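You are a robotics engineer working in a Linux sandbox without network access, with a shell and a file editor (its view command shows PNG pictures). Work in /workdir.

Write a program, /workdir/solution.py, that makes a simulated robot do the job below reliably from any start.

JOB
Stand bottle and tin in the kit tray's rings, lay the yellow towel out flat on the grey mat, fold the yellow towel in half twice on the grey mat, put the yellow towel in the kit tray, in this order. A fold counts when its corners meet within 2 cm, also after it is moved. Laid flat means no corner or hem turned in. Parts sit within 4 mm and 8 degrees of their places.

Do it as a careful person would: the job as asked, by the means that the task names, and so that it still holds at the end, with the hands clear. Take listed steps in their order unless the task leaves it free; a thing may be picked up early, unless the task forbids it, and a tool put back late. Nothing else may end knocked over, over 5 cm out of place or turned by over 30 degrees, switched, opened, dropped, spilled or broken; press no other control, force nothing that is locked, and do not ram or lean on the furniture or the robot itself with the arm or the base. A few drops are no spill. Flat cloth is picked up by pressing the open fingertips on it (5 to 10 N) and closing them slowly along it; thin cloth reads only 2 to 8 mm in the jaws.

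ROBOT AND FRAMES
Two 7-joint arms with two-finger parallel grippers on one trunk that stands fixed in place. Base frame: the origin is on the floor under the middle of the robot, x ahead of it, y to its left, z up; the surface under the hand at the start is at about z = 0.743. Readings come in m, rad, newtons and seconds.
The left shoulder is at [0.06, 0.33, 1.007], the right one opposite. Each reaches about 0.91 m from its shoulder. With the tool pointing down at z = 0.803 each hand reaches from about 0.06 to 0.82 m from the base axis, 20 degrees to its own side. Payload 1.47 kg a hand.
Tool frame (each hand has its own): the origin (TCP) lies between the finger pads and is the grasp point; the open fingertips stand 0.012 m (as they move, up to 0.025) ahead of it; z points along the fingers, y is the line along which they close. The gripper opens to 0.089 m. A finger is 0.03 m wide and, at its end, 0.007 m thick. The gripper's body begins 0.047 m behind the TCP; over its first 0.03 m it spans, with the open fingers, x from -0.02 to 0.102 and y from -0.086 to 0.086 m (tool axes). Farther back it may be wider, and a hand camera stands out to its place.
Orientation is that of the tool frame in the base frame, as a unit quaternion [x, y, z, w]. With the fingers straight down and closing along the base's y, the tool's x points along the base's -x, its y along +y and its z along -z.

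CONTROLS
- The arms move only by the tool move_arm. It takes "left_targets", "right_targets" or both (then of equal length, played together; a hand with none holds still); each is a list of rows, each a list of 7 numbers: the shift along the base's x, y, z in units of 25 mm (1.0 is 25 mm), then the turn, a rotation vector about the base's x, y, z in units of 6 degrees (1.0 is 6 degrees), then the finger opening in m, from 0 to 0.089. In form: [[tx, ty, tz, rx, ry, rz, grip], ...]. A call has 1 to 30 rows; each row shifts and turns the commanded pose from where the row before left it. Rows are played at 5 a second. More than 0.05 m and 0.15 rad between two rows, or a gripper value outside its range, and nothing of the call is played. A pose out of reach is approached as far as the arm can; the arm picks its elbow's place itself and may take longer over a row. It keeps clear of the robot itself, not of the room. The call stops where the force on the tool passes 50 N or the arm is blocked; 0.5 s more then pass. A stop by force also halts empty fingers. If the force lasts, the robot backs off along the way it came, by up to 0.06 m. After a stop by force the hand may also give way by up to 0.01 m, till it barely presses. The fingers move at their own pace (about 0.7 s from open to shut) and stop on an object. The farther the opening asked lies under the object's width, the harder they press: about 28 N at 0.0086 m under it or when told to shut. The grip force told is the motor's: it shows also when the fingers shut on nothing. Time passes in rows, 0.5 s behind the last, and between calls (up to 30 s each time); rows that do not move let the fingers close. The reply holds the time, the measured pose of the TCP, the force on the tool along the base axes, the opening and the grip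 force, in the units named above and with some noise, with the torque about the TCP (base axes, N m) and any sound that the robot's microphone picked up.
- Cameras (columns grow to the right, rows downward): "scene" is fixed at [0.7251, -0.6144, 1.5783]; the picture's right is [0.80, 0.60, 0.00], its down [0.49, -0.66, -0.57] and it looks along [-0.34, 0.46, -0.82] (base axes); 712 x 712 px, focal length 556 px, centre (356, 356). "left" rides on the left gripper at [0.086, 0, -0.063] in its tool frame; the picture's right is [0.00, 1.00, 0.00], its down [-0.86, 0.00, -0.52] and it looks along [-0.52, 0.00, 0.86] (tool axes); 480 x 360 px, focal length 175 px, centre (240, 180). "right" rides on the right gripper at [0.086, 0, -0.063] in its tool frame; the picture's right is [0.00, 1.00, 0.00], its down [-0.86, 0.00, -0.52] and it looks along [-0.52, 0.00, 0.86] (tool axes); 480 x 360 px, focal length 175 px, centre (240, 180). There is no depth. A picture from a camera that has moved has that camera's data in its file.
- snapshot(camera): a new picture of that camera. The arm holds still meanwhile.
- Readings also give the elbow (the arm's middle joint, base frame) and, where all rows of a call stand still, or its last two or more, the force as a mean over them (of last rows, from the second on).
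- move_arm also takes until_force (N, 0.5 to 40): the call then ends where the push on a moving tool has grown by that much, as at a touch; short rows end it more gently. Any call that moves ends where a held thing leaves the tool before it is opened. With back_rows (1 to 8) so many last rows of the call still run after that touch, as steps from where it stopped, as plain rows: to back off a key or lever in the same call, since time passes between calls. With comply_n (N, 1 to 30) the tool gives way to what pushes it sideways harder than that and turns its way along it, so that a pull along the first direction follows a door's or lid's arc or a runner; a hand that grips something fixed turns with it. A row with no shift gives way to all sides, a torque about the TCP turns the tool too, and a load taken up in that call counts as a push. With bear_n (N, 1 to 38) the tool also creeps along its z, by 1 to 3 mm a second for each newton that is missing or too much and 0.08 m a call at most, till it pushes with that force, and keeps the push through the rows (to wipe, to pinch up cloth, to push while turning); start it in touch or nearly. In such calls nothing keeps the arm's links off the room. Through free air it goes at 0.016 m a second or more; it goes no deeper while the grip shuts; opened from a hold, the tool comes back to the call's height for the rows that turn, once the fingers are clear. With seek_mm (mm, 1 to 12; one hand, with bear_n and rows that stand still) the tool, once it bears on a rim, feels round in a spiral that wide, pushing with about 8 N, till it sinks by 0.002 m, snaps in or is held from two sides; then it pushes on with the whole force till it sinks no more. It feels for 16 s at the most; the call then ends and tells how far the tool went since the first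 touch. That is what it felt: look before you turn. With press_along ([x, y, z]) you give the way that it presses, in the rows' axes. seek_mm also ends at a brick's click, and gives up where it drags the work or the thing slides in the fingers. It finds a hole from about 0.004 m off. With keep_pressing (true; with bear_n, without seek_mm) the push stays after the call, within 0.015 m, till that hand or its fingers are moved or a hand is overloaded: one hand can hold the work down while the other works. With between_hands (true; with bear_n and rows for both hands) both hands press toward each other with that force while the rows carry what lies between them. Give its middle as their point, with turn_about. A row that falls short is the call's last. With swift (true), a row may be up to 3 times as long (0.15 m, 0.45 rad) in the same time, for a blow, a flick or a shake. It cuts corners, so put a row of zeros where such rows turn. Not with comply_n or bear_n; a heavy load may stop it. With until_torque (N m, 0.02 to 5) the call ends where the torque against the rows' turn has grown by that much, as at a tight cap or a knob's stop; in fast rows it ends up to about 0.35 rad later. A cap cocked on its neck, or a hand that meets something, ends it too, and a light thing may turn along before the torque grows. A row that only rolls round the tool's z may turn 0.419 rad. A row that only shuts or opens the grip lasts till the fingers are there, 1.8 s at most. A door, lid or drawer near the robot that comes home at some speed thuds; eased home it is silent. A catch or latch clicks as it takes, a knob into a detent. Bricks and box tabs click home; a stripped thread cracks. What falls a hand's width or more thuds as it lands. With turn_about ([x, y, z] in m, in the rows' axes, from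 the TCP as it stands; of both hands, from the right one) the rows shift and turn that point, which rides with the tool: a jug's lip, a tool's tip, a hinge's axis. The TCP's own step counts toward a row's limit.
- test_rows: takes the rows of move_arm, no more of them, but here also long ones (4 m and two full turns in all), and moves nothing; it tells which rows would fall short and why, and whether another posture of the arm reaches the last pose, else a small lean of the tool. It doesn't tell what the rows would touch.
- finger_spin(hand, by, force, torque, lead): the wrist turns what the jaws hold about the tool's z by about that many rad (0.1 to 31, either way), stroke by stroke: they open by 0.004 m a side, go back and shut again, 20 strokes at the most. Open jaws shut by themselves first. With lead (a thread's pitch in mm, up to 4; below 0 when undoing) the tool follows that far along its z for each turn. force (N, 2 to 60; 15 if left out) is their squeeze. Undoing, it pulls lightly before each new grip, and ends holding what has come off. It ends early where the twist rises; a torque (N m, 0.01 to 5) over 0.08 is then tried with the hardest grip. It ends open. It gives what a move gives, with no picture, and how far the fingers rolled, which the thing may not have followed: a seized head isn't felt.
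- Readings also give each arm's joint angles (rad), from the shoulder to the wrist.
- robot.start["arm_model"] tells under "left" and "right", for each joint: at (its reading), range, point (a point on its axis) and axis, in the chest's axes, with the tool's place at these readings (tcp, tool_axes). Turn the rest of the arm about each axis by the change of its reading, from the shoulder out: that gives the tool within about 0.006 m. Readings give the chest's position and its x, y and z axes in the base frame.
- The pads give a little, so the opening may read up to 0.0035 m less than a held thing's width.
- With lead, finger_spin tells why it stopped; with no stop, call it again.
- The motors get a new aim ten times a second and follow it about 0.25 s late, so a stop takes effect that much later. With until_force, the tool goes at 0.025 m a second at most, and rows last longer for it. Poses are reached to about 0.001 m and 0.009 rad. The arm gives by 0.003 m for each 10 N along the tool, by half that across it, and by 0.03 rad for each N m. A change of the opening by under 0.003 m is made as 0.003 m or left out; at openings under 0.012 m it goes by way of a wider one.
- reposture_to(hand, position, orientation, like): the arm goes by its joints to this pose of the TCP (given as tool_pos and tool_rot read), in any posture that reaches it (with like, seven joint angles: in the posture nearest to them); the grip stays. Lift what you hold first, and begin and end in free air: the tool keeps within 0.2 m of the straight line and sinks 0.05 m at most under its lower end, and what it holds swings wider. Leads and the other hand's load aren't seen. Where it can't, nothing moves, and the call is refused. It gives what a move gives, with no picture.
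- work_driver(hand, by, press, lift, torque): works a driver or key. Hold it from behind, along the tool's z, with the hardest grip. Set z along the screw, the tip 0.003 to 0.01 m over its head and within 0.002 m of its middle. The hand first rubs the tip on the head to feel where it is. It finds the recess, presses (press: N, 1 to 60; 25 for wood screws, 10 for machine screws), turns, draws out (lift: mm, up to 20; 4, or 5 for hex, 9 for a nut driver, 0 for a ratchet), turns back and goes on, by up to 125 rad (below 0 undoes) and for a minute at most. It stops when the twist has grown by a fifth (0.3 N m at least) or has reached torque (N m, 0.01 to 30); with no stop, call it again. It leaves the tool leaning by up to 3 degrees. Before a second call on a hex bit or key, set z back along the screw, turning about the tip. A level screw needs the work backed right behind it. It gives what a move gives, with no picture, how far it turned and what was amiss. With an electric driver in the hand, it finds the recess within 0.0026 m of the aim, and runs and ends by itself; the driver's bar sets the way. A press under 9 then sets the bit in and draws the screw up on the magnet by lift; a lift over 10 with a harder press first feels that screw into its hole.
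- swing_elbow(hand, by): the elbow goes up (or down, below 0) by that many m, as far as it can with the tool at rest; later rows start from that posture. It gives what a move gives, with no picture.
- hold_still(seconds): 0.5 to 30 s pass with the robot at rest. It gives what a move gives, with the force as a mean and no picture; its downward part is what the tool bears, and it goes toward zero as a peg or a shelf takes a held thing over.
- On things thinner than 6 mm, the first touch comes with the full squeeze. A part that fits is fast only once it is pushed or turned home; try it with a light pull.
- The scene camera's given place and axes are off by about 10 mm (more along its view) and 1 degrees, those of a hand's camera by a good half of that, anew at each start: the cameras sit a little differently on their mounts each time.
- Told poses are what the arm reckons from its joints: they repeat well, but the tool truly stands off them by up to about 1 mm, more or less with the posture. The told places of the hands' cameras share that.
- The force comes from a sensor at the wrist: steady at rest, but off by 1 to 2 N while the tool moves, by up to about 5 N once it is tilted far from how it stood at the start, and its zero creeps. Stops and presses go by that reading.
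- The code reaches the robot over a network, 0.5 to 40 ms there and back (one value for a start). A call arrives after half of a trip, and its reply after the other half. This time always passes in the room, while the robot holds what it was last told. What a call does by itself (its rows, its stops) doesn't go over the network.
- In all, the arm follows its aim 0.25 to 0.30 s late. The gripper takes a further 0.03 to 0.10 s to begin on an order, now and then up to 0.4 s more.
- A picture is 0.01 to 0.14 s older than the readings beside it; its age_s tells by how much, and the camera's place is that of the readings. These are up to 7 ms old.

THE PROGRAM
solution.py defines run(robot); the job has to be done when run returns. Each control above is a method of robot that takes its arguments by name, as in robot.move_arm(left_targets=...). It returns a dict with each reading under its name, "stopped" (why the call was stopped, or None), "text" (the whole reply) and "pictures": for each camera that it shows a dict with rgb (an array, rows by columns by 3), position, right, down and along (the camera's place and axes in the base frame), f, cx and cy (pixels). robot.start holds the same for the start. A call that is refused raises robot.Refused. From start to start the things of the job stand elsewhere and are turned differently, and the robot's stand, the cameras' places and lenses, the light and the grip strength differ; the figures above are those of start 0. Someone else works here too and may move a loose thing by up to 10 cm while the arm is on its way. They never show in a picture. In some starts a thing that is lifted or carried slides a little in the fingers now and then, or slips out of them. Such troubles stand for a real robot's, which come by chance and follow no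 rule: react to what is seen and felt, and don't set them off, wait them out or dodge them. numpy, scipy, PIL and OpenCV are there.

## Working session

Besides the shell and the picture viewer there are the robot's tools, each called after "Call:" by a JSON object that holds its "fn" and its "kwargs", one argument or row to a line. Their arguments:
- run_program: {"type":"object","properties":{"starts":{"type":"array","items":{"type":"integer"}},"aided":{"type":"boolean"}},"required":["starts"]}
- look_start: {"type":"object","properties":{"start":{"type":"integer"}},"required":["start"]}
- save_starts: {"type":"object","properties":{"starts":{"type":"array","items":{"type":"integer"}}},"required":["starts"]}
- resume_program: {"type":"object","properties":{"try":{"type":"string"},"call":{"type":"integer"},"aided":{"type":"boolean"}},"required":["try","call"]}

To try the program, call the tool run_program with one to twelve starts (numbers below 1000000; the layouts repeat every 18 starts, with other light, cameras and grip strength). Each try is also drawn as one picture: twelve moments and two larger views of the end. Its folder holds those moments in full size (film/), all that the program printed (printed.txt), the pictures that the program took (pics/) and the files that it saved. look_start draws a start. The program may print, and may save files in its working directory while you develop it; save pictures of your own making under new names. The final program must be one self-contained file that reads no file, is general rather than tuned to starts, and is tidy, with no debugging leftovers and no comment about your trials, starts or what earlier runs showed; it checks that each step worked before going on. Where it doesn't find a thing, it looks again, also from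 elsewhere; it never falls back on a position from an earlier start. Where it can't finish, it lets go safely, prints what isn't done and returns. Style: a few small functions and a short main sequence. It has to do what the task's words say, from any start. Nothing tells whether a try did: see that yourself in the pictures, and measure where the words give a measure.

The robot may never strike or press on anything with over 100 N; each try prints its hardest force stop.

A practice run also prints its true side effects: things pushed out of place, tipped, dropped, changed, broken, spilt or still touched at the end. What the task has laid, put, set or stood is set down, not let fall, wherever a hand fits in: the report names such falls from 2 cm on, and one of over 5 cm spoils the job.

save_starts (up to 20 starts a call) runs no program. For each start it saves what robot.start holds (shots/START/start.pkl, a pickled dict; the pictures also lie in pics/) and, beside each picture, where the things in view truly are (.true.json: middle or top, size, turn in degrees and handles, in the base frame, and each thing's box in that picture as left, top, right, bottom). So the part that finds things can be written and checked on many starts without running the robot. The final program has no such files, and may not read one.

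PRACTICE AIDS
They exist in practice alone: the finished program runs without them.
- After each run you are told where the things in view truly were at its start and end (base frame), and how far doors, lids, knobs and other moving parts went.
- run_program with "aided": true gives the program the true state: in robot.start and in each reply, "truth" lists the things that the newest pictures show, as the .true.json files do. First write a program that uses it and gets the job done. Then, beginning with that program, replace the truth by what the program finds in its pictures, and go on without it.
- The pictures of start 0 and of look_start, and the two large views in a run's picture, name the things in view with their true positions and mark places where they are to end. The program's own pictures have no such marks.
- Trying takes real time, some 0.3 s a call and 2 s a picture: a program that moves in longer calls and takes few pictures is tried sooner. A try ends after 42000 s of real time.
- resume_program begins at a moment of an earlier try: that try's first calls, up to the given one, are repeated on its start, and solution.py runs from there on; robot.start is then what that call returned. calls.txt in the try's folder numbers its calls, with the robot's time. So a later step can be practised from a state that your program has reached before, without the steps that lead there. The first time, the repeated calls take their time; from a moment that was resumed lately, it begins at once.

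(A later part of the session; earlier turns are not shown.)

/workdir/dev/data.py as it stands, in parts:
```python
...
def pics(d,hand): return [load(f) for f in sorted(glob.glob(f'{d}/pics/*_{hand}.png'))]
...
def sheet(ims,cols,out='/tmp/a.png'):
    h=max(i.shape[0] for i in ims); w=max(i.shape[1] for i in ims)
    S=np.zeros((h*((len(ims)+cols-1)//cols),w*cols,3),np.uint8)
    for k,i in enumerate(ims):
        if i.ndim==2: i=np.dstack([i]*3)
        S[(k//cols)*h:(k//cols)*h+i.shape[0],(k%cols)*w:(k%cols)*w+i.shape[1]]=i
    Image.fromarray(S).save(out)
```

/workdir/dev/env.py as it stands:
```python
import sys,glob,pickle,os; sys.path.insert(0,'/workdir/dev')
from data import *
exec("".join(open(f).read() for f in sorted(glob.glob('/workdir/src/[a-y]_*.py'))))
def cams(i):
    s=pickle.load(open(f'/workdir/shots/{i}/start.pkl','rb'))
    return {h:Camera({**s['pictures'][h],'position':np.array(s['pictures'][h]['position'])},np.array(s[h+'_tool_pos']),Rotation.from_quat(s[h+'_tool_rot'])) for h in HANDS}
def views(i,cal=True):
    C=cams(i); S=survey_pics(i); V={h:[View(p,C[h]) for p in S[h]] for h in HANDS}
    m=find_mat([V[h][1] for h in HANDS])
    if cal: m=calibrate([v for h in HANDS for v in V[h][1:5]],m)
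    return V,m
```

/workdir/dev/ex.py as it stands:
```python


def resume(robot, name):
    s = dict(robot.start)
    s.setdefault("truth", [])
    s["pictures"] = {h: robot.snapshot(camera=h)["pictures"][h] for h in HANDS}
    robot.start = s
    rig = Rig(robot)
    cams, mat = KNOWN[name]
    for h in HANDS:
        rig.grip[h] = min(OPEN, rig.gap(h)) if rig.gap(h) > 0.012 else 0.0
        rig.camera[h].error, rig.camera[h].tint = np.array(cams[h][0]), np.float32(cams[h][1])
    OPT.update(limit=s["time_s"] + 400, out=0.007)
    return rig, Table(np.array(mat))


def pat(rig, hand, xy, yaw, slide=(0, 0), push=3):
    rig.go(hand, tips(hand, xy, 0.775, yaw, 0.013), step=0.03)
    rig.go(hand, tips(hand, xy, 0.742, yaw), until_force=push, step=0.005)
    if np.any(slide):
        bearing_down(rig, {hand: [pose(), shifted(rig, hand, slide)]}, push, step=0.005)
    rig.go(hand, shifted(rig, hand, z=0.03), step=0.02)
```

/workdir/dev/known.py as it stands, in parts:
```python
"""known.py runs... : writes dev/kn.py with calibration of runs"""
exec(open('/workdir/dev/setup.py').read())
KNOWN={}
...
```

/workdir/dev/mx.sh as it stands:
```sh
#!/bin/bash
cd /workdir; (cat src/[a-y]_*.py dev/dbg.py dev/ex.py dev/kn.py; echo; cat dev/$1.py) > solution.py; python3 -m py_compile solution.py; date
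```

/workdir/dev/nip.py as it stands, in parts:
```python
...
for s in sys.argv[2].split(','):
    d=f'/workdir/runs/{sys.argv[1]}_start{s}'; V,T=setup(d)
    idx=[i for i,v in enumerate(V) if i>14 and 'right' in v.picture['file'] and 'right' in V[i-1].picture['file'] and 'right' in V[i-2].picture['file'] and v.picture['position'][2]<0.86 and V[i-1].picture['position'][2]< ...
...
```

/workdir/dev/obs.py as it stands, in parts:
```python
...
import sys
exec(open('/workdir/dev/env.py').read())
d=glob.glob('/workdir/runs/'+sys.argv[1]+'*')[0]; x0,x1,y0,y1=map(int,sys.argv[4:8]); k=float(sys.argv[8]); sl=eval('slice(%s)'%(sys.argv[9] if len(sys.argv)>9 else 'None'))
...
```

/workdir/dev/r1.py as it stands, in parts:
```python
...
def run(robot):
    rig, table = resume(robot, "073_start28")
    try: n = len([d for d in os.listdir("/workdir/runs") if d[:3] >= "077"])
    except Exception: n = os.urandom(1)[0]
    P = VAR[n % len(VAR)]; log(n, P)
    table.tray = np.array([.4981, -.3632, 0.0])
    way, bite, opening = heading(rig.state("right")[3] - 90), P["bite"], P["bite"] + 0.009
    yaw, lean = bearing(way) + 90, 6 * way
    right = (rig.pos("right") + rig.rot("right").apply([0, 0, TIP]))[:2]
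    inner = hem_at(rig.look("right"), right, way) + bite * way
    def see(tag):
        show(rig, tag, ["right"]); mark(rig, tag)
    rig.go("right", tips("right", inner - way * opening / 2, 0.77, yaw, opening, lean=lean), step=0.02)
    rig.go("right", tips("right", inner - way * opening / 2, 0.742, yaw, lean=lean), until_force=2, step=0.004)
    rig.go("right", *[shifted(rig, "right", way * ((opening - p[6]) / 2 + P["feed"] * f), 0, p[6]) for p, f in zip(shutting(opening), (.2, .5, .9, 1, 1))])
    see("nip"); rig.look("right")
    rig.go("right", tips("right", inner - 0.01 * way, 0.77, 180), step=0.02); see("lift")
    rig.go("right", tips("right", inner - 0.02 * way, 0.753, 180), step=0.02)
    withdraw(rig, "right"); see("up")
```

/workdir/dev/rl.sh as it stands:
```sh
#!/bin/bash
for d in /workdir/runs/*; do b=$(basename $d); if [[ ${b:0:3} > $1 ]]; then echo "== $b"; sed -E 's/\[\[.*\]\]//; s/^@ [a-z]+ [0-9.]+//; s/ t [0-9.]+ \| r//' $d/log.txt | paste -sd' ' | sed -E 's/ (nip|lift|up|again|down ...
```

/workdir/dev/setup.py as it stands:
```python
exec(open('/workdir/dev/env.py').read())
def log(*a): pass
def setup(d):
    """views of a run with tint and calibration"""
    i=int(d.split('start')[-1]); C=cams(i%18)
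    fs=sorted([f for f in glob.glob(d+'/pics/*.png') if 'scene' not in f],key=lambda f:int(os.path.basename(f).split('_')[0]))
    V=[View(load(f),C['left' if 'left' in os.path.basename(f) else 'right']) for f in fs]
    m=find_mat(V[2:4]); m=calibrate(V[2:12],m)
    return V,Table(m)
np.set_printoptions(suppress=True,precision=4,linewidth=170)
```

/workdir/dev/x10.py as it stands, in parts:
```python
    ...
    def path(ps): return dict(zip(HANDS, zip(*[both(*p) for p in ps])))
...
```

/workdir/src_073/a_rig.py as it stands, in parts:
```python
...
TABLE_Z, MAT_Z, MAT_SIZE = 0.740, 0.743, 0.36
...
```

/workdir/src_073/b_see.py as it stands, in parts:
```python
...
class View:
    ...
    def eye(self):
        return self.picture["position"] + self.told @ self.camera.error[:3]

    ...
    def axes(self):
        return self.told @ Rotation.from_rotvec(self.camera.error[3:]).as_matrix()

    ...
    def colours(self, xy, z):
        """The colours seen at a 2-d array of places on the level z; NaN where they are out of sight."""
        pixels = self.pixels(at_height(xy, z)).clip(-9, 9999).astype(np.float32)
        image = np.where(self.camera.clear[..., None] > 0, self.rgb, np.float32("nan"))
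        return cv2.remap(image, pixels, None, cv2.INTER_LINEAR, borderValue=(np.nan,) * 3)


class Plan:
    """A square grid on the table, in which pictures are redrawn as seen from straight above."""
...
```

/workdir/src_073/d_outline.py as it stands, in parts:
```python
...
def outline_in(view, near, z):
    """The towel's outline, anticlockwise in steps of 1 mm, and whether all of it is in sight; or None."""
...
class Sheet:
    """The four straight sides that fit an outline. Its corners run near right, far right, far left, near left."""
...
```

Call:
{"fn": "resume_program", "kwargs": {
  "try": "073_start28",
  "call": 269,
  "aided": true
}}

```text
start 28: the program ran to its end; ended at 399 s after 13 calls; force stops 0; side effects: none; picture: runs/077_start28/film.png
truly, at the start (base frame, m): polish bottle middle [0.806, 0.181, 0.801], turned 40.0 degrees; wax tin middle [0.611, 0.387, 0.76], turned -168.0 degrees; yellow towel middle [0.473, 0.28, 0.757], its own corners [[0.391, 0.377, 0.746], [0.456, 0.328, 0.744], [0.424, 0.145, 0.777], [0.585, 0.224, 0.741]], 32% lying open; grey mat top [0.545, -0.045, 0.743], turned -90.0 degrees; kit tray top [0.498, -0.363, 0.744], turned -90.0 degrees; kit tray middle [0.53, -0.363, 0.757], turned -90.0 degrees
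truly, at the end (base frame, m): polish bottle middle [0.644, -0.408, 0.805], turned 41.0 degrees; wax tin middle [0.644, -0.307, 0.764], turned -168.0 degrees; yellow towel middle [0.506, -0.096, 0.747], its own corners [[0.426, -0.036, 0.747], [0.436, -0.032, 0.744], [0.434, -0.03, 0.745], [0.433, -0.029, 0.747]], 26% lying open; grey mat top [0.545, -0.045, 0.743], turned -90.0 degrees; kit tray top [0.498, -0.363, 0.744], turned -90.0 degrees; kit tray middle [0.531, -0.363, 0.757], turned -90.0 degrees
```

Call:
{"fn": "resume_program", "kwargs": {
  "try": "073_start28",
  "call": 269,
  "aided": true
}}

```text
start 28: the program ran to its end; ended at 398 s after 13 calls; force stops 0; side effects: none; picture: runs/078_start28/film.png
truly, at the start (base frame, m): polish bottle middle [0.806, 0.181, 0.801], turned 40.0 degrees; wax tin middle [0.611, 0.387, 0.76], turned -168.0 degrees; yellow towel middle [0.473, 0.28, 0.757], its own corners [[0.391, 0.377, 0.746], [0.456, 0.328, 0.744], [0.424, 0.145, 0.777], [0.585, 0.224, 0.741]], 32% lying open; grey mat top [0.545, -0.045, 0.743], turned -90.0 degrees; kit tray top [0.498, -0.363, 0.744], turned -90.0 degrees; kit tray middle [0.53, -0.363, 0.757], turned -90.0 degrees
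truly, at the end (base frame, m): polish bottle middle [0.644, -0.408, 0.805], turned 41.0 degrees; wax tin middle [0.644, -0.307, 0.764], turned -168.0 degrees; yellow towel middle [0.508, -0.094, 0.747], its own corners [[0.437, -0.021, 0.748], [0.44, -0.029, 0.744], [0.44, -0.022, 0.745], [0.439, -0.021, 0.746]], 27% lying open; grey mat top [0.545, -0.045, 0.743], turned -90.0 degrees; kit tray top [0.498, -0.363, 0.744], turned -90.0 degrees; kit tray middle [0.531, -0.363, 0.757], turned -90.0 degrees
```

```bash
cd /workdir; dev/rl.sh 076
```

```text
== 077_start28
1 {'bite': 0.025, 'feed': 0.006}
  nip [.5104 -.1251 .7713] F[1.7 .1 3.1] gap 0.0048 16.7   .23 .774 10:10 20:5 21:9 30:4 31:11 32:2
  lift [.5075 -.1386 .7923] F[-.1 -.1 -.4] gap 0.0044 27.2   .23 .798 10:9 20:8 21:5 30:8 31:6 32:2
  up [.5084 -.1483 .898] F[-.4 .2 -.2] gap 0.0296 0.0   .26 .763 10:11 20:10 21:3 30:9 31:5 32:2
== 078_start28
2 {'bite': 0.019, 'feed': 0.006}
  nip [.5099 -.1316 .7705] F[-.3 -2.5 2.9] gap 0.006 6.5   .24 .762 10:13 20:4 21:11 30:3 31:13 32:2
  lift [.5084 -.1437 .7933] F[-.1 .4 -.3] gap 0.0044 27.9   .24 .785 10:10 20:4 21:8 30:3 31:10 32:2
  up [.509 -.1544 .8984] F[-.4 .1 -.1] gap 0.0296 0.0   .27 .759 10:9 20:4 21:7 30:2 31:8 32:1
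```

Call:
{"fn": "resume_program", "kwargs": {
  "try": "073_start28",
  "call": 269,
  "aided": true
}}

```text
start 28: the program ran to its end; ended at 398 s after 13 calls; force stops 0; side effects: none; picture: runs/079_start28/film.png
truly, at the start (base frame, m): polish bottle middle [0.806, 0.181, 0.801], turned 40.0 degrees; wax tin middle [0.611, 0.387, 0.76], turned -168.0 degrees; yellow towel middle [0.473, 0.28, 0.757], its own corners [[0.391, 0.377, 0.746], [0.456, 0.328, 0.744], [0.424, 0.145, 0.777], [0.585, 0.224, 0.741]], 32% lying open; grey mat top [0.545, -0.045, 0.743], turned -90.0 degrees; kit tray top [0.498, -0.363, 0.744], turned -90.0 degrees; kit tray middle [0.53, -0.363, 0.757], turned -90.0 degrees
truly, at the end (base frame, m): polish bottle middle [0.644, -0.408, 0.805], turned 41.0 degrees; wax tin middle [0.644, -0.307, 0.764], turned -168.0 degrees; yellow towel middle [0.508, -0.09, 0.747], its own corners [[0.437, -0.018, 0.747], [0.439, -0.026, 0.744], [0.44, -0.019, 0.745], [0.44, -0.017, 0.746]], 25% lying open; grey mat top [0.545, -0.045, 0.743], turned -90.0 degrees; kit tray top [0.498, -0.363, 0.744], turned -90.0 degrees; kit tray middle [0.531, -0.363, 0.757], turned -90.0 degrees
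```

Call:
{"fn": "resume_program", "kwargs": {
  "try": "073_start28",
  "call": 269,
  "aided": true
}}

```text
start 28: the program ran to its end; ended at 397 s after 13 calls; force stops 0; side effects: none; picture: runs/080_start28/film.png
truly, at the start (base frame, m): polish bottle middle [0.806, 0.181, 0.801], turned 40.0 degrees; wax tin middle [0.611, 0.387, 0.76], turned -168.0 degrees; yellow towel middle [0.473, 0.28, 0.757], its own corners [[0.391, 0.377, 0.746], [0.456, 0.328, 0.744], [0.424, 0.145, 0.777], [0.585, 0.224, 0.741]], 32% lying open; grey mat top [0.545, -0.045, 0.743], turned -90.0 degrees; kit tray top [0.498, -0.363, 0.744], turned -90.0 degrees; kit tray middle [0.53, -0.363, 0.757], turned -90.0 degrees
truly, at the end (base frame, m): polish bottle middle [0.644, -0.408, 0.805], turned 41.0 degrees; wax tin middle [0.644, -0.307, 0.764], turned -168.0 degrees; yellow towel middle [0.509, -0.091, 0.747], its own corners [[0.436, -0.029, 0.748], [0.442, -0.022, 0.744], [0.444, -0.015, 0.745], [0.444, -0.014, 0.748]], 26% lying open; grey mat top [0.545, -0.045, 0.743], turned -90.0 degrees; kit tray top [0.498, -0.363, 0.744], turned -90.0 degrees; kit tray middle [0.531, -0.363, 0.757], turned -90.0 degrees
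```

Call:
{"fn": "resume_program", "kwargs": {
  "try": "073_start28",
  "call": 269,
  "aided": true
}}

```text
start 28: the program ran to its end; ended at 398 s after 13 calls; force stops 0; side effects: none; picture: runs/081_start28/film.png
truly, at the start (base frame, m): polish bottle middle [0.806, 0.181, 0.801], turned 40.0 degrees; wax tin middle [0.611, 0.387, 0.76], turned -168.0 degrees; yellow towel middle [0.473, 0.28, 0.757], its own corners [[0.391, 0.377, 0.746], [0.456, 0.328, 0.744], [0.424, 0.145, 0.777], [0.585, 0.224, 0.741]], 32% lying open; grey mat top [0.545, -0.045, 0.743], turned -90.0 degrees; kit tray top [0.498, -0.363, 0.744], turned -90.0 degrees; kit tray middle [0.53, -0.363, 0.757], turned -90.0 degrees
truly, at the end (base frame, m): polish bottle middle [0.644, -0.408, 0.805], turned 41.0 degrees; wax tin middle [0.644, -0.307, 0.764], turned -168.0 degrees; yellow towel middle [0.508, -0.094, 0.747], its own corners [[0.436, -0.022, 0.747], [0.439, -0.029, 0.744], [0.439, -0.023, 0.745], [0.439, -0.021, 0.747]], 27% lying open; grey mat top [0.545, -0.045, 0.743], turned -90.0 degrees; kit tray top [0.498, -0.363, 0.744], turned -90.0 degrees; kit tray middle [0.531, -0.363, 0.757], turned -90.0 degrees
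```

Call:
{"fn": "resume_program", "kwargs": {
  "try": "073_start28",
  "call": 269,
  "aided": true
}}

```text
start 28: the program ran to its end; ended at 397 s after 13 calls; force stops 0; side effects: none; picture: runs/082_start28/film.png
truly, at the start (base frame, m): polish bottle middle [0.806, 0.181, 0.801], turned 40.0 degrees; wax tin middle [0.611, 0.387, 0.76], turned -168.0 degrees; yellow towel middle [0.473, 0.28, 0.757], its own corners [[0.391, 0.377, 0.746], [0.456, 0.328, 0.744], [0.424, 0.145, 0.777], [0.585, 0.224, 0.741]], 32% lying open; grey mat top [0.545, -0.045, 0.743], turned -90.0 degrees; kit tray top [0.498, -0.363, 0.744], turned -90.0 degrees; kit tray middle [0.53, -0.363, 0.757], turned -90.0 degrees
truly, at the end (base frame, m): polish bottle middle [0.644, -0.408, 0.805], turned 41.0 degrees; wax tin middle [0.644, -0.307, 0.764], turned -168.0 degrees; yellow towel middle [0.506, -0.092, 0.747], its own corners [[0.426, -0.033, 0.746], [0.439, -0.025, 0.744], [0.439, -0.019, 0.745], [0.438, -0.018, 0.748]], 26% lying open; grey mat top [0.545, -0.045, 0.743], turned -90.0 degrees; kit tray top [0.498, -0.363, 0.744], turned -90.0 degrees; kit tray middle [0.531, -0.363, 0.757], turned -90.0 degrees
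```

```bash
cd /workdir; dev/rl.sh 078
```

```text
== 079_start28
3 {'bite': 0.022, 'feed': 0.012}
  nip [.5095 -.1226 .7709] F[-.2 -2.1 2.6] gap 0.006 6.4   .24 .764 10:14 20:4 21:12 30:2 31:15 32:3
  lift [.5083 -.1409 .7932] F[-.2 .7 -.2] gap 0.0044 27.9   .24 .786 10:9 20:3 21:8 30:3 31:10 32:2
  up [.5083 -.1516 .8974] F[-.1 .1 -.1] gap 0.0296 0.0   .25 .759 10:8 20:3 21:7 30:3 31:9 32:2
== 080_start28
4 {'bite': 0.025, 'feed': 0.012}
  nip [.5104 -.1205 .771] F[-.1 -2.7 3.1] gap 0.006 7.4   .24 .766 10:11 20:3 21:10 30:2 31:12 32:2
  lift [.5074 -.1371 .7928] F[-.1 .7 -.2] gap 0.0052 5.5   .24 .785 10:7 20:13 21:8 30:13 31:9 32:2
  up [.508 -.1483 .8973] F[-.3 .3 -.3] gap 0.0304 0.0   .26 .764 10:10 20:16 21:7 30:17 31:9 32:3
== 081_start28
5 {'bite': 0.019, 'feed': 0}
  nip [.5095 -.1375 .7705] F[-.3 -2.1 3.2] gap 0.0044 27.6   .24 .763 10:9 20:3 21:7 30:2 31:10 32:2
  lift [.5081 -.144 .7932] F[-.1 .4 -.1] gap 0.0044 27.9   .24 .784 10:9 20:3 21:7 30:3 31:9 32:2
  up [.5081 -.1549 .8977] F[-.3 . .] gap 0.0296 0.1   .27 .759 10:8 20:3 21:6 30:3 31:8 32:2
== 082_start28
6 {'bite': 0.022, 'feed': 0.006}
  nip [.5093 -.129 .7709] F[.5 -2.2 3.0] gap 0.0048 27.6   .23 .766 10:9 20:7 21:12 30:7 31:13 32:2
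  lift [.5085 -.1405 .7928] F[-.1 .6 -.3] gap 0.0044 27.9   .24 .787 10:11 20:15 21:7 30:16 31:8 32:3
  up [.5082 -.1516 .8975] F[-.1 .4 -.1] gap 0.0296 0.1   .26 .764 10:15 20:19 21:6 30:19 31:8 32:3
```

```bash
cd /workdir; python3 - <<'E'
import re
s=open('dev/r1.py').read()
s=re.sub(r"VAR = .*\n","VAR = [dict(bite=.019, feed=0), dict(bite=.017, feed=0), dict(bite=.015, feed=0), dict(bite=.013, feed=0), dict(bite=.017, feed=.003), dict(bite=.0205, feed=0)]\n",s)
s=s.replace('>= "077"','>= "083"')
open('dev/r1.py','w').write(s)
E
dev/mx.sh r1
```

```text
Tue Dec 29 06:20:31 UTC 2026
```

Call:
{"fn": "resume_program", "kwargs": {
  "try": "073_start28",
  "call": 269,
  "aided": true
}}

```text
start 28: the program ran to its end; ended at 398 s after 13 calls; force stops 0; side effects: none; picture: runs/083_start28/film.png
truly, at the start (base frame, m): polish bottle middle [0.806, 0.181, 0.801], turned 40.0 degrees; wax tin middle [0.611, 0.387, 0.76], turned -168.0 degrees; yellow towel middle [0.473, 0.28, 0.757], its own corners [[0.391, 0.377, 0.746], [0.456, 0.328, 0.744], [0.424, 0.145, 0.777], [0.585, 0.224, 0.741]], 32% lying open; grey mat top [0.545, -0.045, 0.743], turned -90.0 degrees; kit tray top [0.498, -0.363, 0.744], turned -90.0 degrees; kit tray middle [0.53, -0.363, 0.757], turned -90.0 degrees
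truly, at the end (base frame, m): polish bottle middle [0.644, -0.408, 0.805], turned 41.0 degrees; wax tin middle [0.644, -0.307, 0.764], turned -168.0 degrees; yellow towel middle [0.508, -0.095, 0.747], its own corners [[0.437, -0.023, 0.748], [0.439, -0.03, 0.744], [0.439, -0.024, 0.745], [0.439, -0.023, 0.747]], 27% lying open; grey mat top [0.545, -0.045, 0.743], turned -90.0 degrees; kit tray top [0.498, -0.363, 0.744], turned -90.0 degrees; kit tray middle [0.531, -0.363, 0.757], turned -90.0 degrees
```

Call:
{"fn": "resume_program", "kwargs": {
  "try": "073_start28",
  "call": 269,
  "aided": true
}}

```text
start 28: the program ran to its end; ended at 398 s after 13 calls; force stops 0; side effects: none; picture: runs/084_start28/film.png
truly, at the start (base frame, m): polish bottle middle [0.806, 0.181, 0.801], turned 40.0 degrees; wax tin middle [0.611, 0.387, 0.76], turned -168.0 degrees; yellow towel middle [0.473, 0.28, 0.757], its own corners [[0.391, 0.377, 0.746], [0.456, 0.328, 0.744], [0.424, 0.145, 0.777], [0.585, 0.224, 0.741]], 32% lying open; grey mat top [0.545, -0.045, 0.743], turned -90.0 degrees; kit tray top [0.498, -0.363, 0.744], turned -90.0 degrees; kit tray middle [0.53, -0.363, 0.757], turned -90.0 degrees
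truly, at the end (base frame, m): polish bottle middle [0.644, -0.408, 0.805], turned 41.0 degrees; wax tin middle [0.644, -0.307, 0.764], turned -168.0 degrees; yellow towel middle [0.508, -0.097, 0.747], its own corners [[0.436, -0.026, 0.748], [0.439, -0.033, 0.744], [0.439, -0.027, 0.745], [0.439, -0.026, 0.747]], 26% lying open; grey mat top [0.545, -0.045, 0.743], turned -90.0 degrees; kit tray top [0.498, -0.363, 0.744], turned -90.0 degrees; kit tray middle [0.531, -0.363, 0.757], turned -90.0 degrees
```

Call:
{"fn": "resume_program", "kwargs": {
  "try": "073_start28",
  "call": 269,
  "aided": true
}}

```text
start 28: the program ran to its end; ended at 398 s after 13 calls; force stops 0; side effects: none; picture: runs/085_start28/film.png
truly, at the start (base frame, m): polish bottle middle [0.806, 0.181, 0.801], turned 40.0 degrees; wax tin middle [0.611, 0.387, 0.76], turned -168.0 degrees; yellow towel middle [0.473, 0.28, 0.757], its own corners [[0.391, 0.377, 0.746], [0.456, 0.328, 0.744], [0.424, 0.145, 0.777], [0.585, 0.224, 0.741]], 32% lying open; grey mat top [0.545, -0.045, 0.743], turned -90.0 degrees; kit tray top [0.498, -0.363, 0.744], turned -90.0 degrees; kit tray middle [0.53, -0.363, 0.757], turned -90.0 degrees
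truly, at the end (base frame, m): polish bottle middle [0.644, -0.408, 0.805], turned 41.0 degrees; wax tin middle [0.644, -0.307, 0.764], turned -168.0 degrees; yellow towel middle [0.508, -0.098, 0.747], its own corners [[0.437, -0.026, 0.748], [0.439, -0.033, 0.744], [0.439, -0.027, 0.745], [0.439, -0.026, 0.746]], 25% lying open; grey mat top [0.545, -0.045, 0.743], turned -90.0 degrees; kit tray top [0.498, -0.363, 0.744], turned -90.0 degrees; kit tray middle [0.531, -0.363, 0.757], turned -90.0 degrees
```

Call:
{"fn": "resume_program", "kwargs": {
  "try": "073_start28",
  "call": 269,
  "aided": true
}}

```text
start 28: the program ran to its end; ended at 398 s after 13 calls; force stops 0; side effects: none; picture: runs/086_start28/film.png
truly, at the start (base frame, m): polish bottle middle [0.806, 0.181, 0.801], turned 40.0 degrees; wax tin middle [0.611, 0.387, 0.76], turned -168.0 degrees; yellow towel middle [0.473, 0.28, 0.757], its own corners [[0.391, 0.377, 0.746], [0.456, 0.328, 0.744], [0.424, 0.145, 0.777], [0.585, 0.224, 0.741]], 32% lying open; grey mat top [0.545, -0.045, 0.743], turned -90.0 degrees; kit tray top [0.498, -0.363, 0.744], turned -90.0 degrees; kit tray middle [0.53, -0.363, 0.757], turned -90.0 degrees
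truly, at the end (base frame, m): polish bottle middle [0.644, -0.408, 0.805], turned 41.0 degrees; wax tin middle [0.644, -0.307, 0.764], turned -168.0 degrees; yellow towel middle [0.508, -0.095, 0.747], its own corners [[0.437, -0.024, 0.748], [0.44, -0.03, 0.744], [0.44, -0.024, 0.745], [0.439, -0.023, 0.747]], 27% lying open; grey mat top [0.545, -0.045, 0.743], turned -90.0 degrees; kit tray top [0.498, -0.363, 0.744], turned -90.0 degrees; kit tray middle [0.531, -0.363, 0.757], turned -90.0 degrees
```

```bash
cd /workdir; dev/rl.sh 082
```

```text
== 083_start28
1 {'bite': 0.017, 'feed': 0}
  nip [.5096 -.1408 .7704] F[-.5 -2.2 2.8] gap 0.0044 27.7   .24 .761 10:9 20:2 21:8 30:2 31:9 32:1
  lift [.5081 -.1445 .794] F[-.2 .4 -.3] gap 0.0044 27.2   .24 .784 10:8 20:3 21:7 30:3 31:8 32:1
  up [.5085 -.1576 .8973] F[-.3 . .] gap 0.0296 0.0   .27 .758 10:8 20:3 21:6 30:2 31:7 32:2
== 084_start28
2 {'bite': 0.015, 'feed': 0}
  nip [.5099 -.1426 .7702] F[-.5 -2.2 2.9] gap 0.0044 27.6   .25 .76 10:9 20:2 21:8 30:2 31:8 32:1
  lift [.5072 -.1467 .793] F[-.1 .5 -.4] gap 0.0044 27.9   .23 .783 10:8 20:3 21:7 30:3 31:8 32:1
  up [.509 -.1588 .8988] F[-.2 .4 -.3] gap 0.0296 0.0   .26 .757 10:8 20:4 21:6 30:3 31:7 32:2
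== 085_start28
3 {'bite': 0.013, 'feed': 0}
  nip [.5094 -.1449 .7705] F[-.3 -2.4 3.1] gap 0.0044 27.6   .25 .761 10:9 20:4 21:7 30:3 31:8 32:1
  lift [.508 -.1488 .7939] F[-.1 .5 -.4] gap 0.0044 28.0   .24 .783 10:10 20:4 21:7 30:3 31:8 32:1
  up [.5086 -.1605 .8977] F[-.2 .3 -.2] gap 0.0296 0.1   .25 .757 10:8 20:3 21:6 30:2 31:7 32:1
== 086_start28
4 {'bite': 0.017, 'feed': 0.003}
  nip [.5099 -.1379 .7705] F[-.2 -2.4 2.6] gap 0.0048 27.7   .24 .762 10:9 20:3 21:8 30:2 31:10 32:2
  lift [.5078 -.145 .7937] F[-.1 . -.1] gap 0.0044 27.2   .24 .785 10:9 20:3 21:7 30:3 31:9 32:2
  up [.5084 -.1567 .8971] F[-.3 .1 -.3] gap 0.0296 0.1   .27 .758 10:7 20:4 21:6 30:2 31:7 32:2
```

```bash
cd /workdir; grep -h "!!" runs/073_start{21,24,31}/log.txt | cut -c1-210; for s in 20 34 35 21 27 29 33 28; do echo == $s; grep -A8 "===== fold_along" runs/073_start$s/log.txt | grep "RESULT" | cut -c10-120; done
python3 - <<'E'
exec(open('/workdir/dev/env.py').read())
ims=[]
for s,k in ((20,0),(20,1),(34,0),(34,1),(21,0),(29,0),(33,0),(27,0)):
    d=f'runs/073_start{s}'
    R=pics(d,'right'); L=pics(d,'left'); num=lambda p:int(os.path.basename(p['file']).split('_')[0])
    i=[j for j,p in enumerate(R) if j>8 and any(num(q)==num(p)-1 and q['position'][2]<0.87 for q in L) and p['position'][2]<0.87][k]
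    q=[q for q in L if num(q)==num(R[i])-1][0]
    for p in (R[i-1],R[i],q):
        im=cv2.resize(p['rgb'][130:270,170:310],None,fx=2.1,fy=2.1,interpolation=cv2.INTER_CUBIC); cv2.putText(im,f'{s} '+os.path.basename(p['file'])[:5],(3,14),0,0.5,(255,0,255)); ims.append(im)
sheet(ims,6)
E
```

```text
   !! stop 122.5 stopped in row 5 (right hand): the held thing left the tool; the commanded pose is now the measured one
   !! stop 152.3 stopped in row 2 (right hand): it sank and bears again, or is held from two sides; the commanded pose is now the measured one
   !! stop 179.2 stopped in row 7 (right hand): the held thing left the tool; the commanded pose is now the measured one
   !! 406.8 left hand  : row 6 (row 6: the arm would meet the other arm; short by 0.003 m and 0.0 rad)
   !! 508.0 left hand  : row 3 (row 3: the arm would meet the other arm; short by 0.017 m and 0.07 rad)
   !! 509.2 left hand  : row 2 (row 2: the arm would meet the other arm; short by 0.012 m and 0.0 rad)
   !! 510.5 right hand : row 4 (row 4: the arm is stretched; short by 0.022 m and 0.0 rad)
   !! 601.2 right hand : row 2 (row 2: the arm is stretched; short by 0.017 m and 0.0 rad)
   !! 757.0 left hand  : row 6 (row 6: the arm would meet the other arm; short by 0.003 m and 0.0 rad)
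   !! stop 156.7 stopped in row 6 (right hand): the held thing left the tool; the commanded pose is now the measured one
   !! stop 256.4 stopped in row 3 (right hand): the held thing left the tool; the commanded pose is now the measured one
   !! 287.7 right hand : row 2 (row 2: the arm is stretched; short by 0.011 m and 0.0 rad)
   !! stop 386.3 stopped in row 6 (left hand): the force on the tool passed its limit at 50 N (the readings are from after the stop); the commanded pose is now the mea
   !! stop 538.4 stopped in row 6 (left hand): the force on the tool passed its limit at 50 N (the readings are from after the stop); the commanded pose is now the mea
   !! stop 701.8 stopped in row 4 (left hand): the force on the tool passed its limit at 50 N (the readings are from after the stop); the commanded pose is now the mea
   !! 870.3 left hand  : row 2 (row 2: the arm would meet the other arm; short by 0.034 m and 0.0 rad)
   !! stop 64.3 stopped in row 5 (left hand): the held thing left the tool; the commanded pose is now the measured one
   !! stop 198.8 stopped in row 7 (right hand): the held thing left the tool; the commanded pose is now the measured one
   !! 425.6 right hand : row 2 (row 2: the arm is stretched; short by 0.022 m and 0.0 rad)
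   !! 569.6 right hand : row 2 (row 2: the arm is stretched; short by 0.031 m and 0.0 rad)
   !! 739.0 right hand : row 2 (row 2: the arm is stretched; short by 0.026 m and 0.0 rad)
== 20
429.8 [[.435 .14 .746] [.44 -.126 .746] [.439 -.129 .744] [.435 .14 .744]] .48 .763 21:3 30:2
598.4 [[.44 .04 .746] [.438 .025 .744] [.437 .034 .744] [.438 .038 .746]] .26 .761 10:15 20:7 21:9 30:2 31:13 3
== 34
526.8 [[.332 .086 .744] [.331 .082 .745] [.34 -.179 .747] [.339 -.182 .745]] .46 .766 10:4 32:3
697.5 [[.333 -.01 .746] [.336 -.012 .748] [.334 -.02 .744] [.335 -.013 .744]] .25 .76 10:4 20:10 21:9 30:4 31:4
== 35
607.7 [[.388 .038 .744] [.391 -.227 .746] [.39 -.231 .744] [.403 .022 .746]] .47 .771 21:4 30:22
== 21
424.8 [[.486 -.111 .746] [.483 -.13 .745] [.485 -.115 .744] [.488 -.112 .745]] .26 .769 10:19 20:4 21:15 30:2 3
778.5 [[.486 -.123 .744] [.487 -.113 .744] [.487 -.112 .749] [.49 -.113 .75]] .26 .758 10:10 20:12 21:5 30:12 3
== 27
656.2 [[.386 .086 .753] [.384 .085 .753] [.386 .084 .747] [.387 .072 .744]] .25 .763 10:2 20:6 21:6 30:16 31:16
== 29
359.5 [[.332 -.015 .748] [.34 -.015 .744] [.339 -.009 .745] [.336 -.006 .747]] .26 .763 10:8 20:9 21:6 30:9 31:
== 33
433.9 [[.33 -.117 .749] [.336 -.129 .744] [.334 -.117 .744] [.332 -.117 .747]] .25 .762 10:14 20:6 21:12 30:2 3
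== 28
379.3 [[.436 -.009 .748] [.439 -.018 .744] [.438 -.011 .745] [.438 -.009 .746]] .26 .758 10:10 20:4 21:7 30:2 3
765.6 [[.437 -.01 .745] [.454 -.015 .756] [.445 -.027 .744] [.444 -.016 .744]] .25 .77 10:20 20:18 21:19 30:9 3
```

View /tmp/a.png

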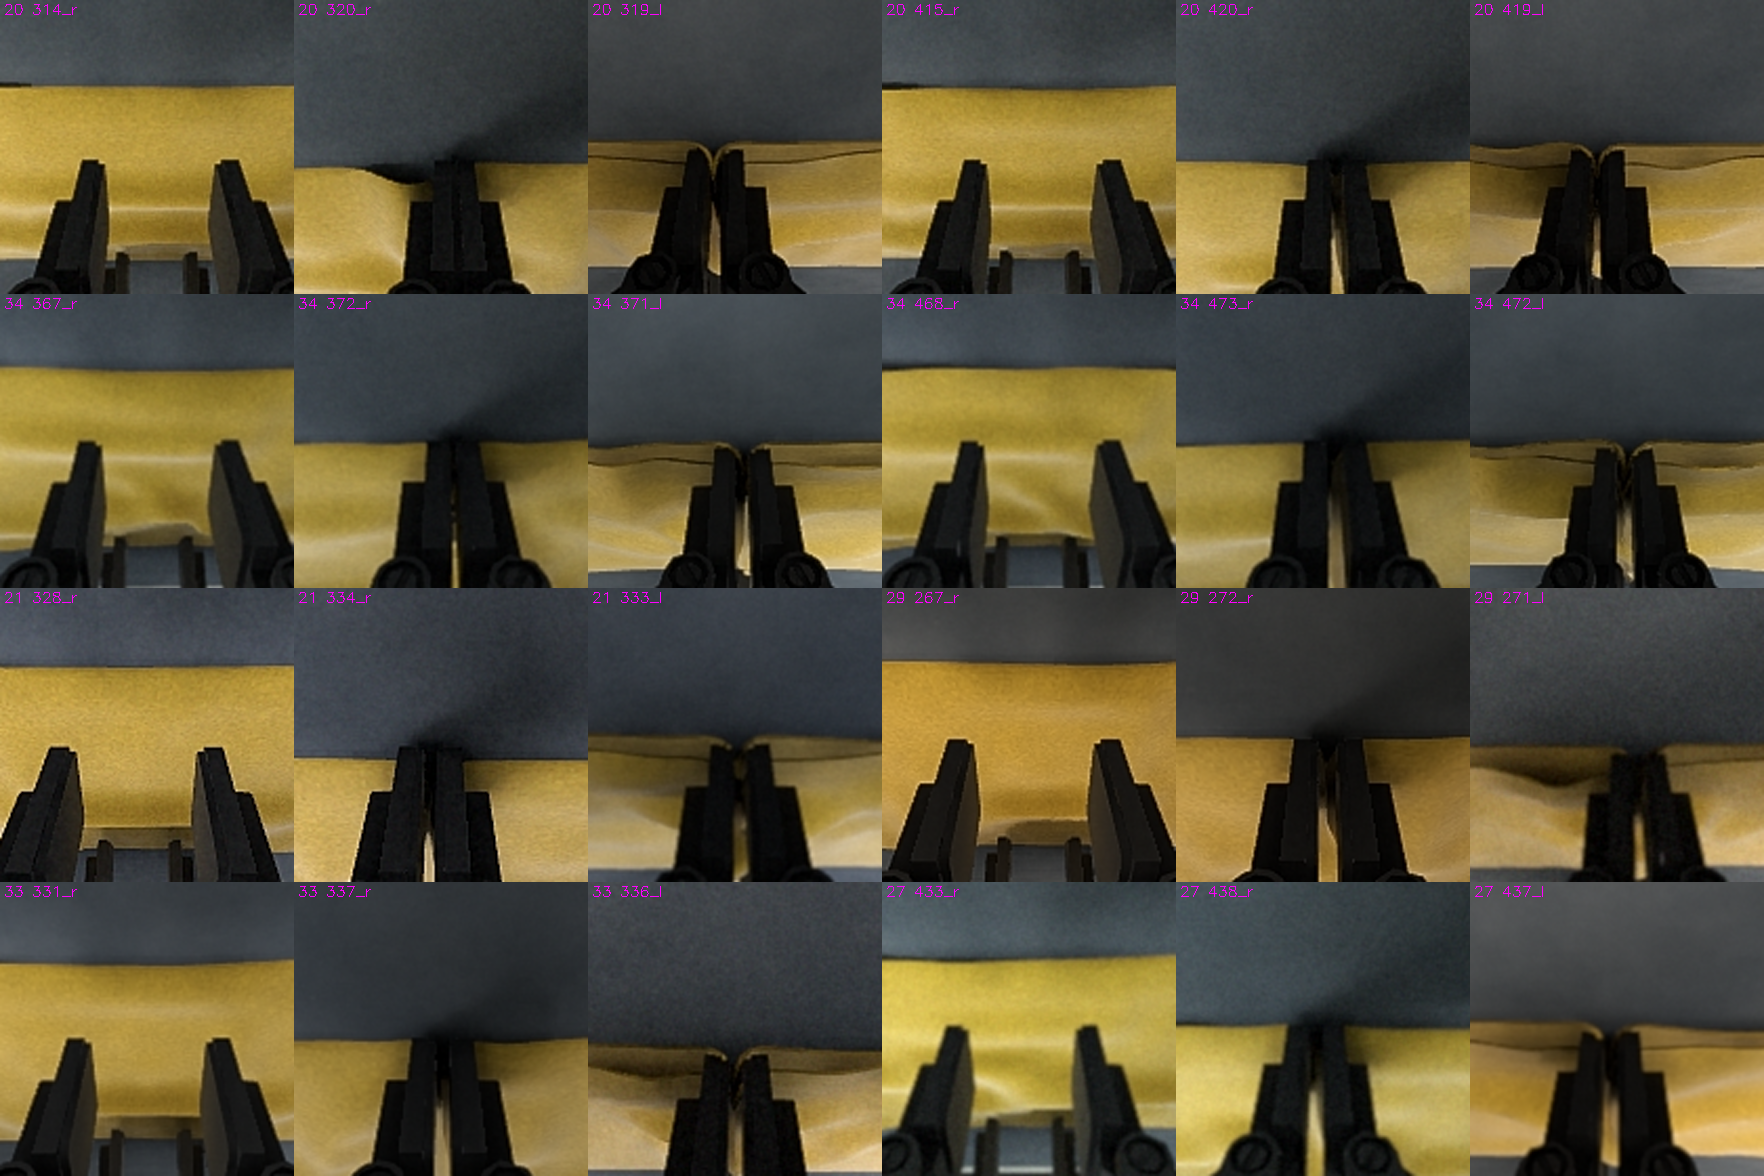

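```bash
cd /workdir; cat > dev/flaws.py <<'E'
"""flaws.py run starts lo: the worst place of each nearly flat towel"""
import sys,re
exec(open('/workdir/dev/setup.py').read())
ims=[]
for s in sys.argv[2].split(','):
    d=f'/workdir/runs/{sys.argv[1]}_start{s}'; V,T=setup(d)
    truths=[(float(m[1]),np.array([float(x) for x in re.findall(r'-?\d*\.\d*',m[2].replace('-.]','-0.]').replace(' . ',' 0. ').replace('-. ','-0. '))]).reshape(4,3),m[3]) for m in re.finditer(r'@ seen (\S+) (\[\[.*\]\]) (\S+)',open(d+'/log.txt').read())]
    for v in V[12:]:
        if not(v.eye[2]>1.03 and abs(v.axes[2,2]+np.cos(np.radians(16.2)))<0.01): continue
        line,whole=outline_in(v,v.eye[:2],MAT_Z+.001)
        if line is None or not whole: continue
        S=Sheet(line)
        if S.sides.min()<0.283: continue
        t,c,o=min(truths,key=lambda t:KDTree(t[1][:,:2]).query(S.corners)[0].sum())
        side=np.linalg.norm(c-np.roll(c,1,0),axis=1)
        border=np.concatenate(np.linspace(S.corners,np.roll(S.corners,1,0),60)); dist=KDTree(line).query(border)[0]
        cd=KDTree(line).query(S.corners)[0]
        print(s,os.path.basename(v.picture['file'])[:3],t,o,'flaw %.1f'%(S.flaw*1e3),'corner gaps',(cd*1e3).round(0),'true off',(KDTree(c[:,:2]).query(S.corners)[0]*1e3).round(0),'sides',(S.sides*1e3).round(0),'true',(side*1e3).round(0))
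        if S.flaw<float(sys.argv[3]): continue
        pl=Plan(border[dist.argmax()],0.11,0.11/220*0.9999)
        im=np.nan_to_num(v.colours(pl.xy,MAT_Z))[::-1,::-1].clip(0,255).astype(np.uint8)[:220,:220].copy()
        for q in c: cv2.circle(im,tuple((219-(q[:2]-pl.origin)/pl.cell)[::-1].astype(int)),3,(255,0,0),-1)
        cv2.putText(im,f"{s} {os.path.basename(v.picture['file'])[:3]} {S.flaw*1e3:.0f}",(3,12),0,0.45,(255,0,255)); ims.append(im)
sheet(ims,7)
E
python3 dev/flaws.py 073 18,20,21,23,24,27,28,29,31,33,34,35 0.0072
```

```text
18 298 358.8 1. flaw 3.9 corner gaps [3. 4. 3. 0.] true off [4. 3. 1. 3.] sides [297. 300. 300. 295.] true [296. 296. 296. 297.]
20 231 268.8 1. flaw 11.2 corner gaps [ 2.  5. 11.  0.] true off [ 1.  2. 14.  2.] sides [297. 299. 302. 296.] true [283. 298. 295. 295.]
20 279 353.0 1. flaw 5.7 corner gaps [6. 2. 1. 4.] true off [2. 4. 3. 4.] sides [302. 299. 294. 299.] true [298. 297. 296. 295.]
20 380 353.0 1. flaw 5.2 corner gaps [5. 2. 3. 5.] true off [1. 4. 3. 7.] sides [303. 299. 295. 300.] true [298. 297. 296. 295.]
20 553 790.0 .98 flaw 5.3 corner gaps [3. 4. 5. 1.] true off [1. 5. 7. 3.] sides [295. 298. 298. 296.] true [293. 296. 288. 295.]
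21 295 341.4 .99 flaw 6.3 corner gaps [4. 6. 4. 1.] true off [3. 4. 3. 3.] sides [294. 299. 302. 290.] true [293. 293. 295. 295.]
21 505 691.5 1. flaw 6.7 corner gaps [7. 3. 2. 3.] true off [5. 3. 8. 2.] sides [300. 300. 294. 290.] true [296. 293. 292. 296.]
23 345 465.2 1. flaw 5.3 corner gaps [2. 5. 5. 2.] true off [3. 4. 4. 0.] sides [295. 288. 301. 299.] true [296. 292. 290. 296.]
23 390 544.9 1. flaw 4.4 corner gaps [4. 2. 2. 4.] true off [3. 3. 1. 3.] sides [302. 296. 295. 300.] true [298. 297. 298. 294.]
24 278 793.3 1. flaw 10.0 corner gaps [ 3.  7. 10.  4.] true off [3. 1. 0. 4.] sides [295. 296. 297. 296.] true [298. 294. 294. 297.]
24 371 475.0 1. flaw 10.9 corner gaps [ 3. 11.  5.  1.] true off [2. 9. 5. 3.] sides [295. 299. 299. 295.] true [296. 293. 290. 291.]
24 461 793.3 1. flaw 12.7 corner gaps [1. 4. 4. 1.] true off [ 9.  5.  2. 12.] sides [298. 288. 300. 288.] true [298. 294. 294. 297.]
24 552 793.3 1. flaw 7.5 corner gaps [3. 7. 4. 1.] true off [3. 7. 3. 3.] sides [296. 301. 303. 297.] true [298. 294. 294. 297.]
27 398 565.4 1. flaw 4.2 corner gaps [3. 3. 4. 2.] true off [3. 2. 4. 2.] sides [298. 297. 298. 297.] true [296. 295. 293. 296.]
28 238 292.0 1. flaw 6.1 corner gaps [3. 6. 6. 1.] true off [4. 4. 5. 1.] sides [297. 300. 302. 295.] true [294. 295. 294. 294.]
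28 428 679.1 1. flaw 10.8 corner gaps [ 5.  0.  1. 11.] true off [ 7.  1.  1. 12.] sides [299. 298. 294. 296.] true [293. 286. 288. 296.]
28 473 679.1 1. flaw 7.9 corner gaps [2. 3. 4. 8.] true off [ 1.  3.  2. 12.] sides [297. 297. 297. 296.] true [293. 286. 288. 296.]
29 232 272.7 1. flaw 4.9 corner gaps [3. 5. 2. 1.] true off [4. 3. 1. 2.] sides [295. 300. 299. 297.] true [298. 294. 295. 297.]
31 309 604.1 .99 flaw 53.4 corner gaps [ 5.  1. 53.  4.] true off [11. 11. 16. 11.] sides [296. 299. 291. 291.] true [295. 282. 280. 296.]
31 390 525.5 .99 flaw 11.2 corner gaps [ 8. 11.  3.  4.] true off [11. 24.  7.  2.] sides [294. 300. 299. 292.] true [294. 271. 277. 293.]
31 433 604.1 .99 flaw 14.9 corner gaps [ 1. 15.  6.  3.] true off [ 2. 22.  5.  2.] sides [295. 296. 297. 301.] true [295. 282. 280. 296.]
31 525 773.3 1. flaw 9.5 corner gaps [2. 9. 4. 3.] true off [ 2. 18.  4.  2.] sides [296. 296. 297. 300.] true [295. 283. 285. 298.]
33 296 348.9 .98 flaw 6.0 corner gaps [3. 6. 5. 0.] true off [7. 5. 5. 2.] sides [291. 294. 300. 295.] true [296. 288. 294. 294.]
34 334 451.3 1. flaw 5.4 corner gaps [3. 4. 5. 2.] true off [4. 4. 4. 0.] sides [293. 295. 302. 298.] true [294. 296. 290. 298.]
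34 433 613.3 1. flaw 4.1 corner gaps [3. 4. 1. 4.] true off [2. 3. 3. 2.] sides [300. 297. 295. 296.] true [290. 297. 297. 298.]
35 322 780.7 1. flaw 15.6 corner gaps [ 3.  3. 16.  1.] true off [3. 7. 9. 5.] sides [293. 298. 297. 298.] true [298. 291. 296. 296.]
35 372 856.4 1. flaw 11.5 corner gaps [ 4.  2. 11.  5.] true off [5. 1. 5. 5.] sides [298. 298. 297. 298.] true [296. 295. 297. 294.]
35 417 531.4 .98 flaw 5.7 corner gaps [3. 6. 3. 2.] true off [1. 4. 5. 2.] sides [292. 299. 299. 296.] true [299. 291. 295. 294.]
35 521 696.2 .96 flaw 7.0 corner gaps [2. 1. 2. 3.] true off [7. 1. 2. 5.] sides [301. 288. 294. 286.] true [289. 294. 295. 293.]
35 566 780.7 1. flaw 9.3 corner gaps [3. 5. 5. 1.] true off [1. 3. 5. 6.] sides [294. 301. 302. 293.] true [298. 291. 296. 296.]
35 614 856.4 1. flaw 6.5 corner gaps [5. 0. 2. 7.] true off [3. 3. 2. 5.] sides [301. 298. 293. 301.] true [296. 295. 297. 294.]
```

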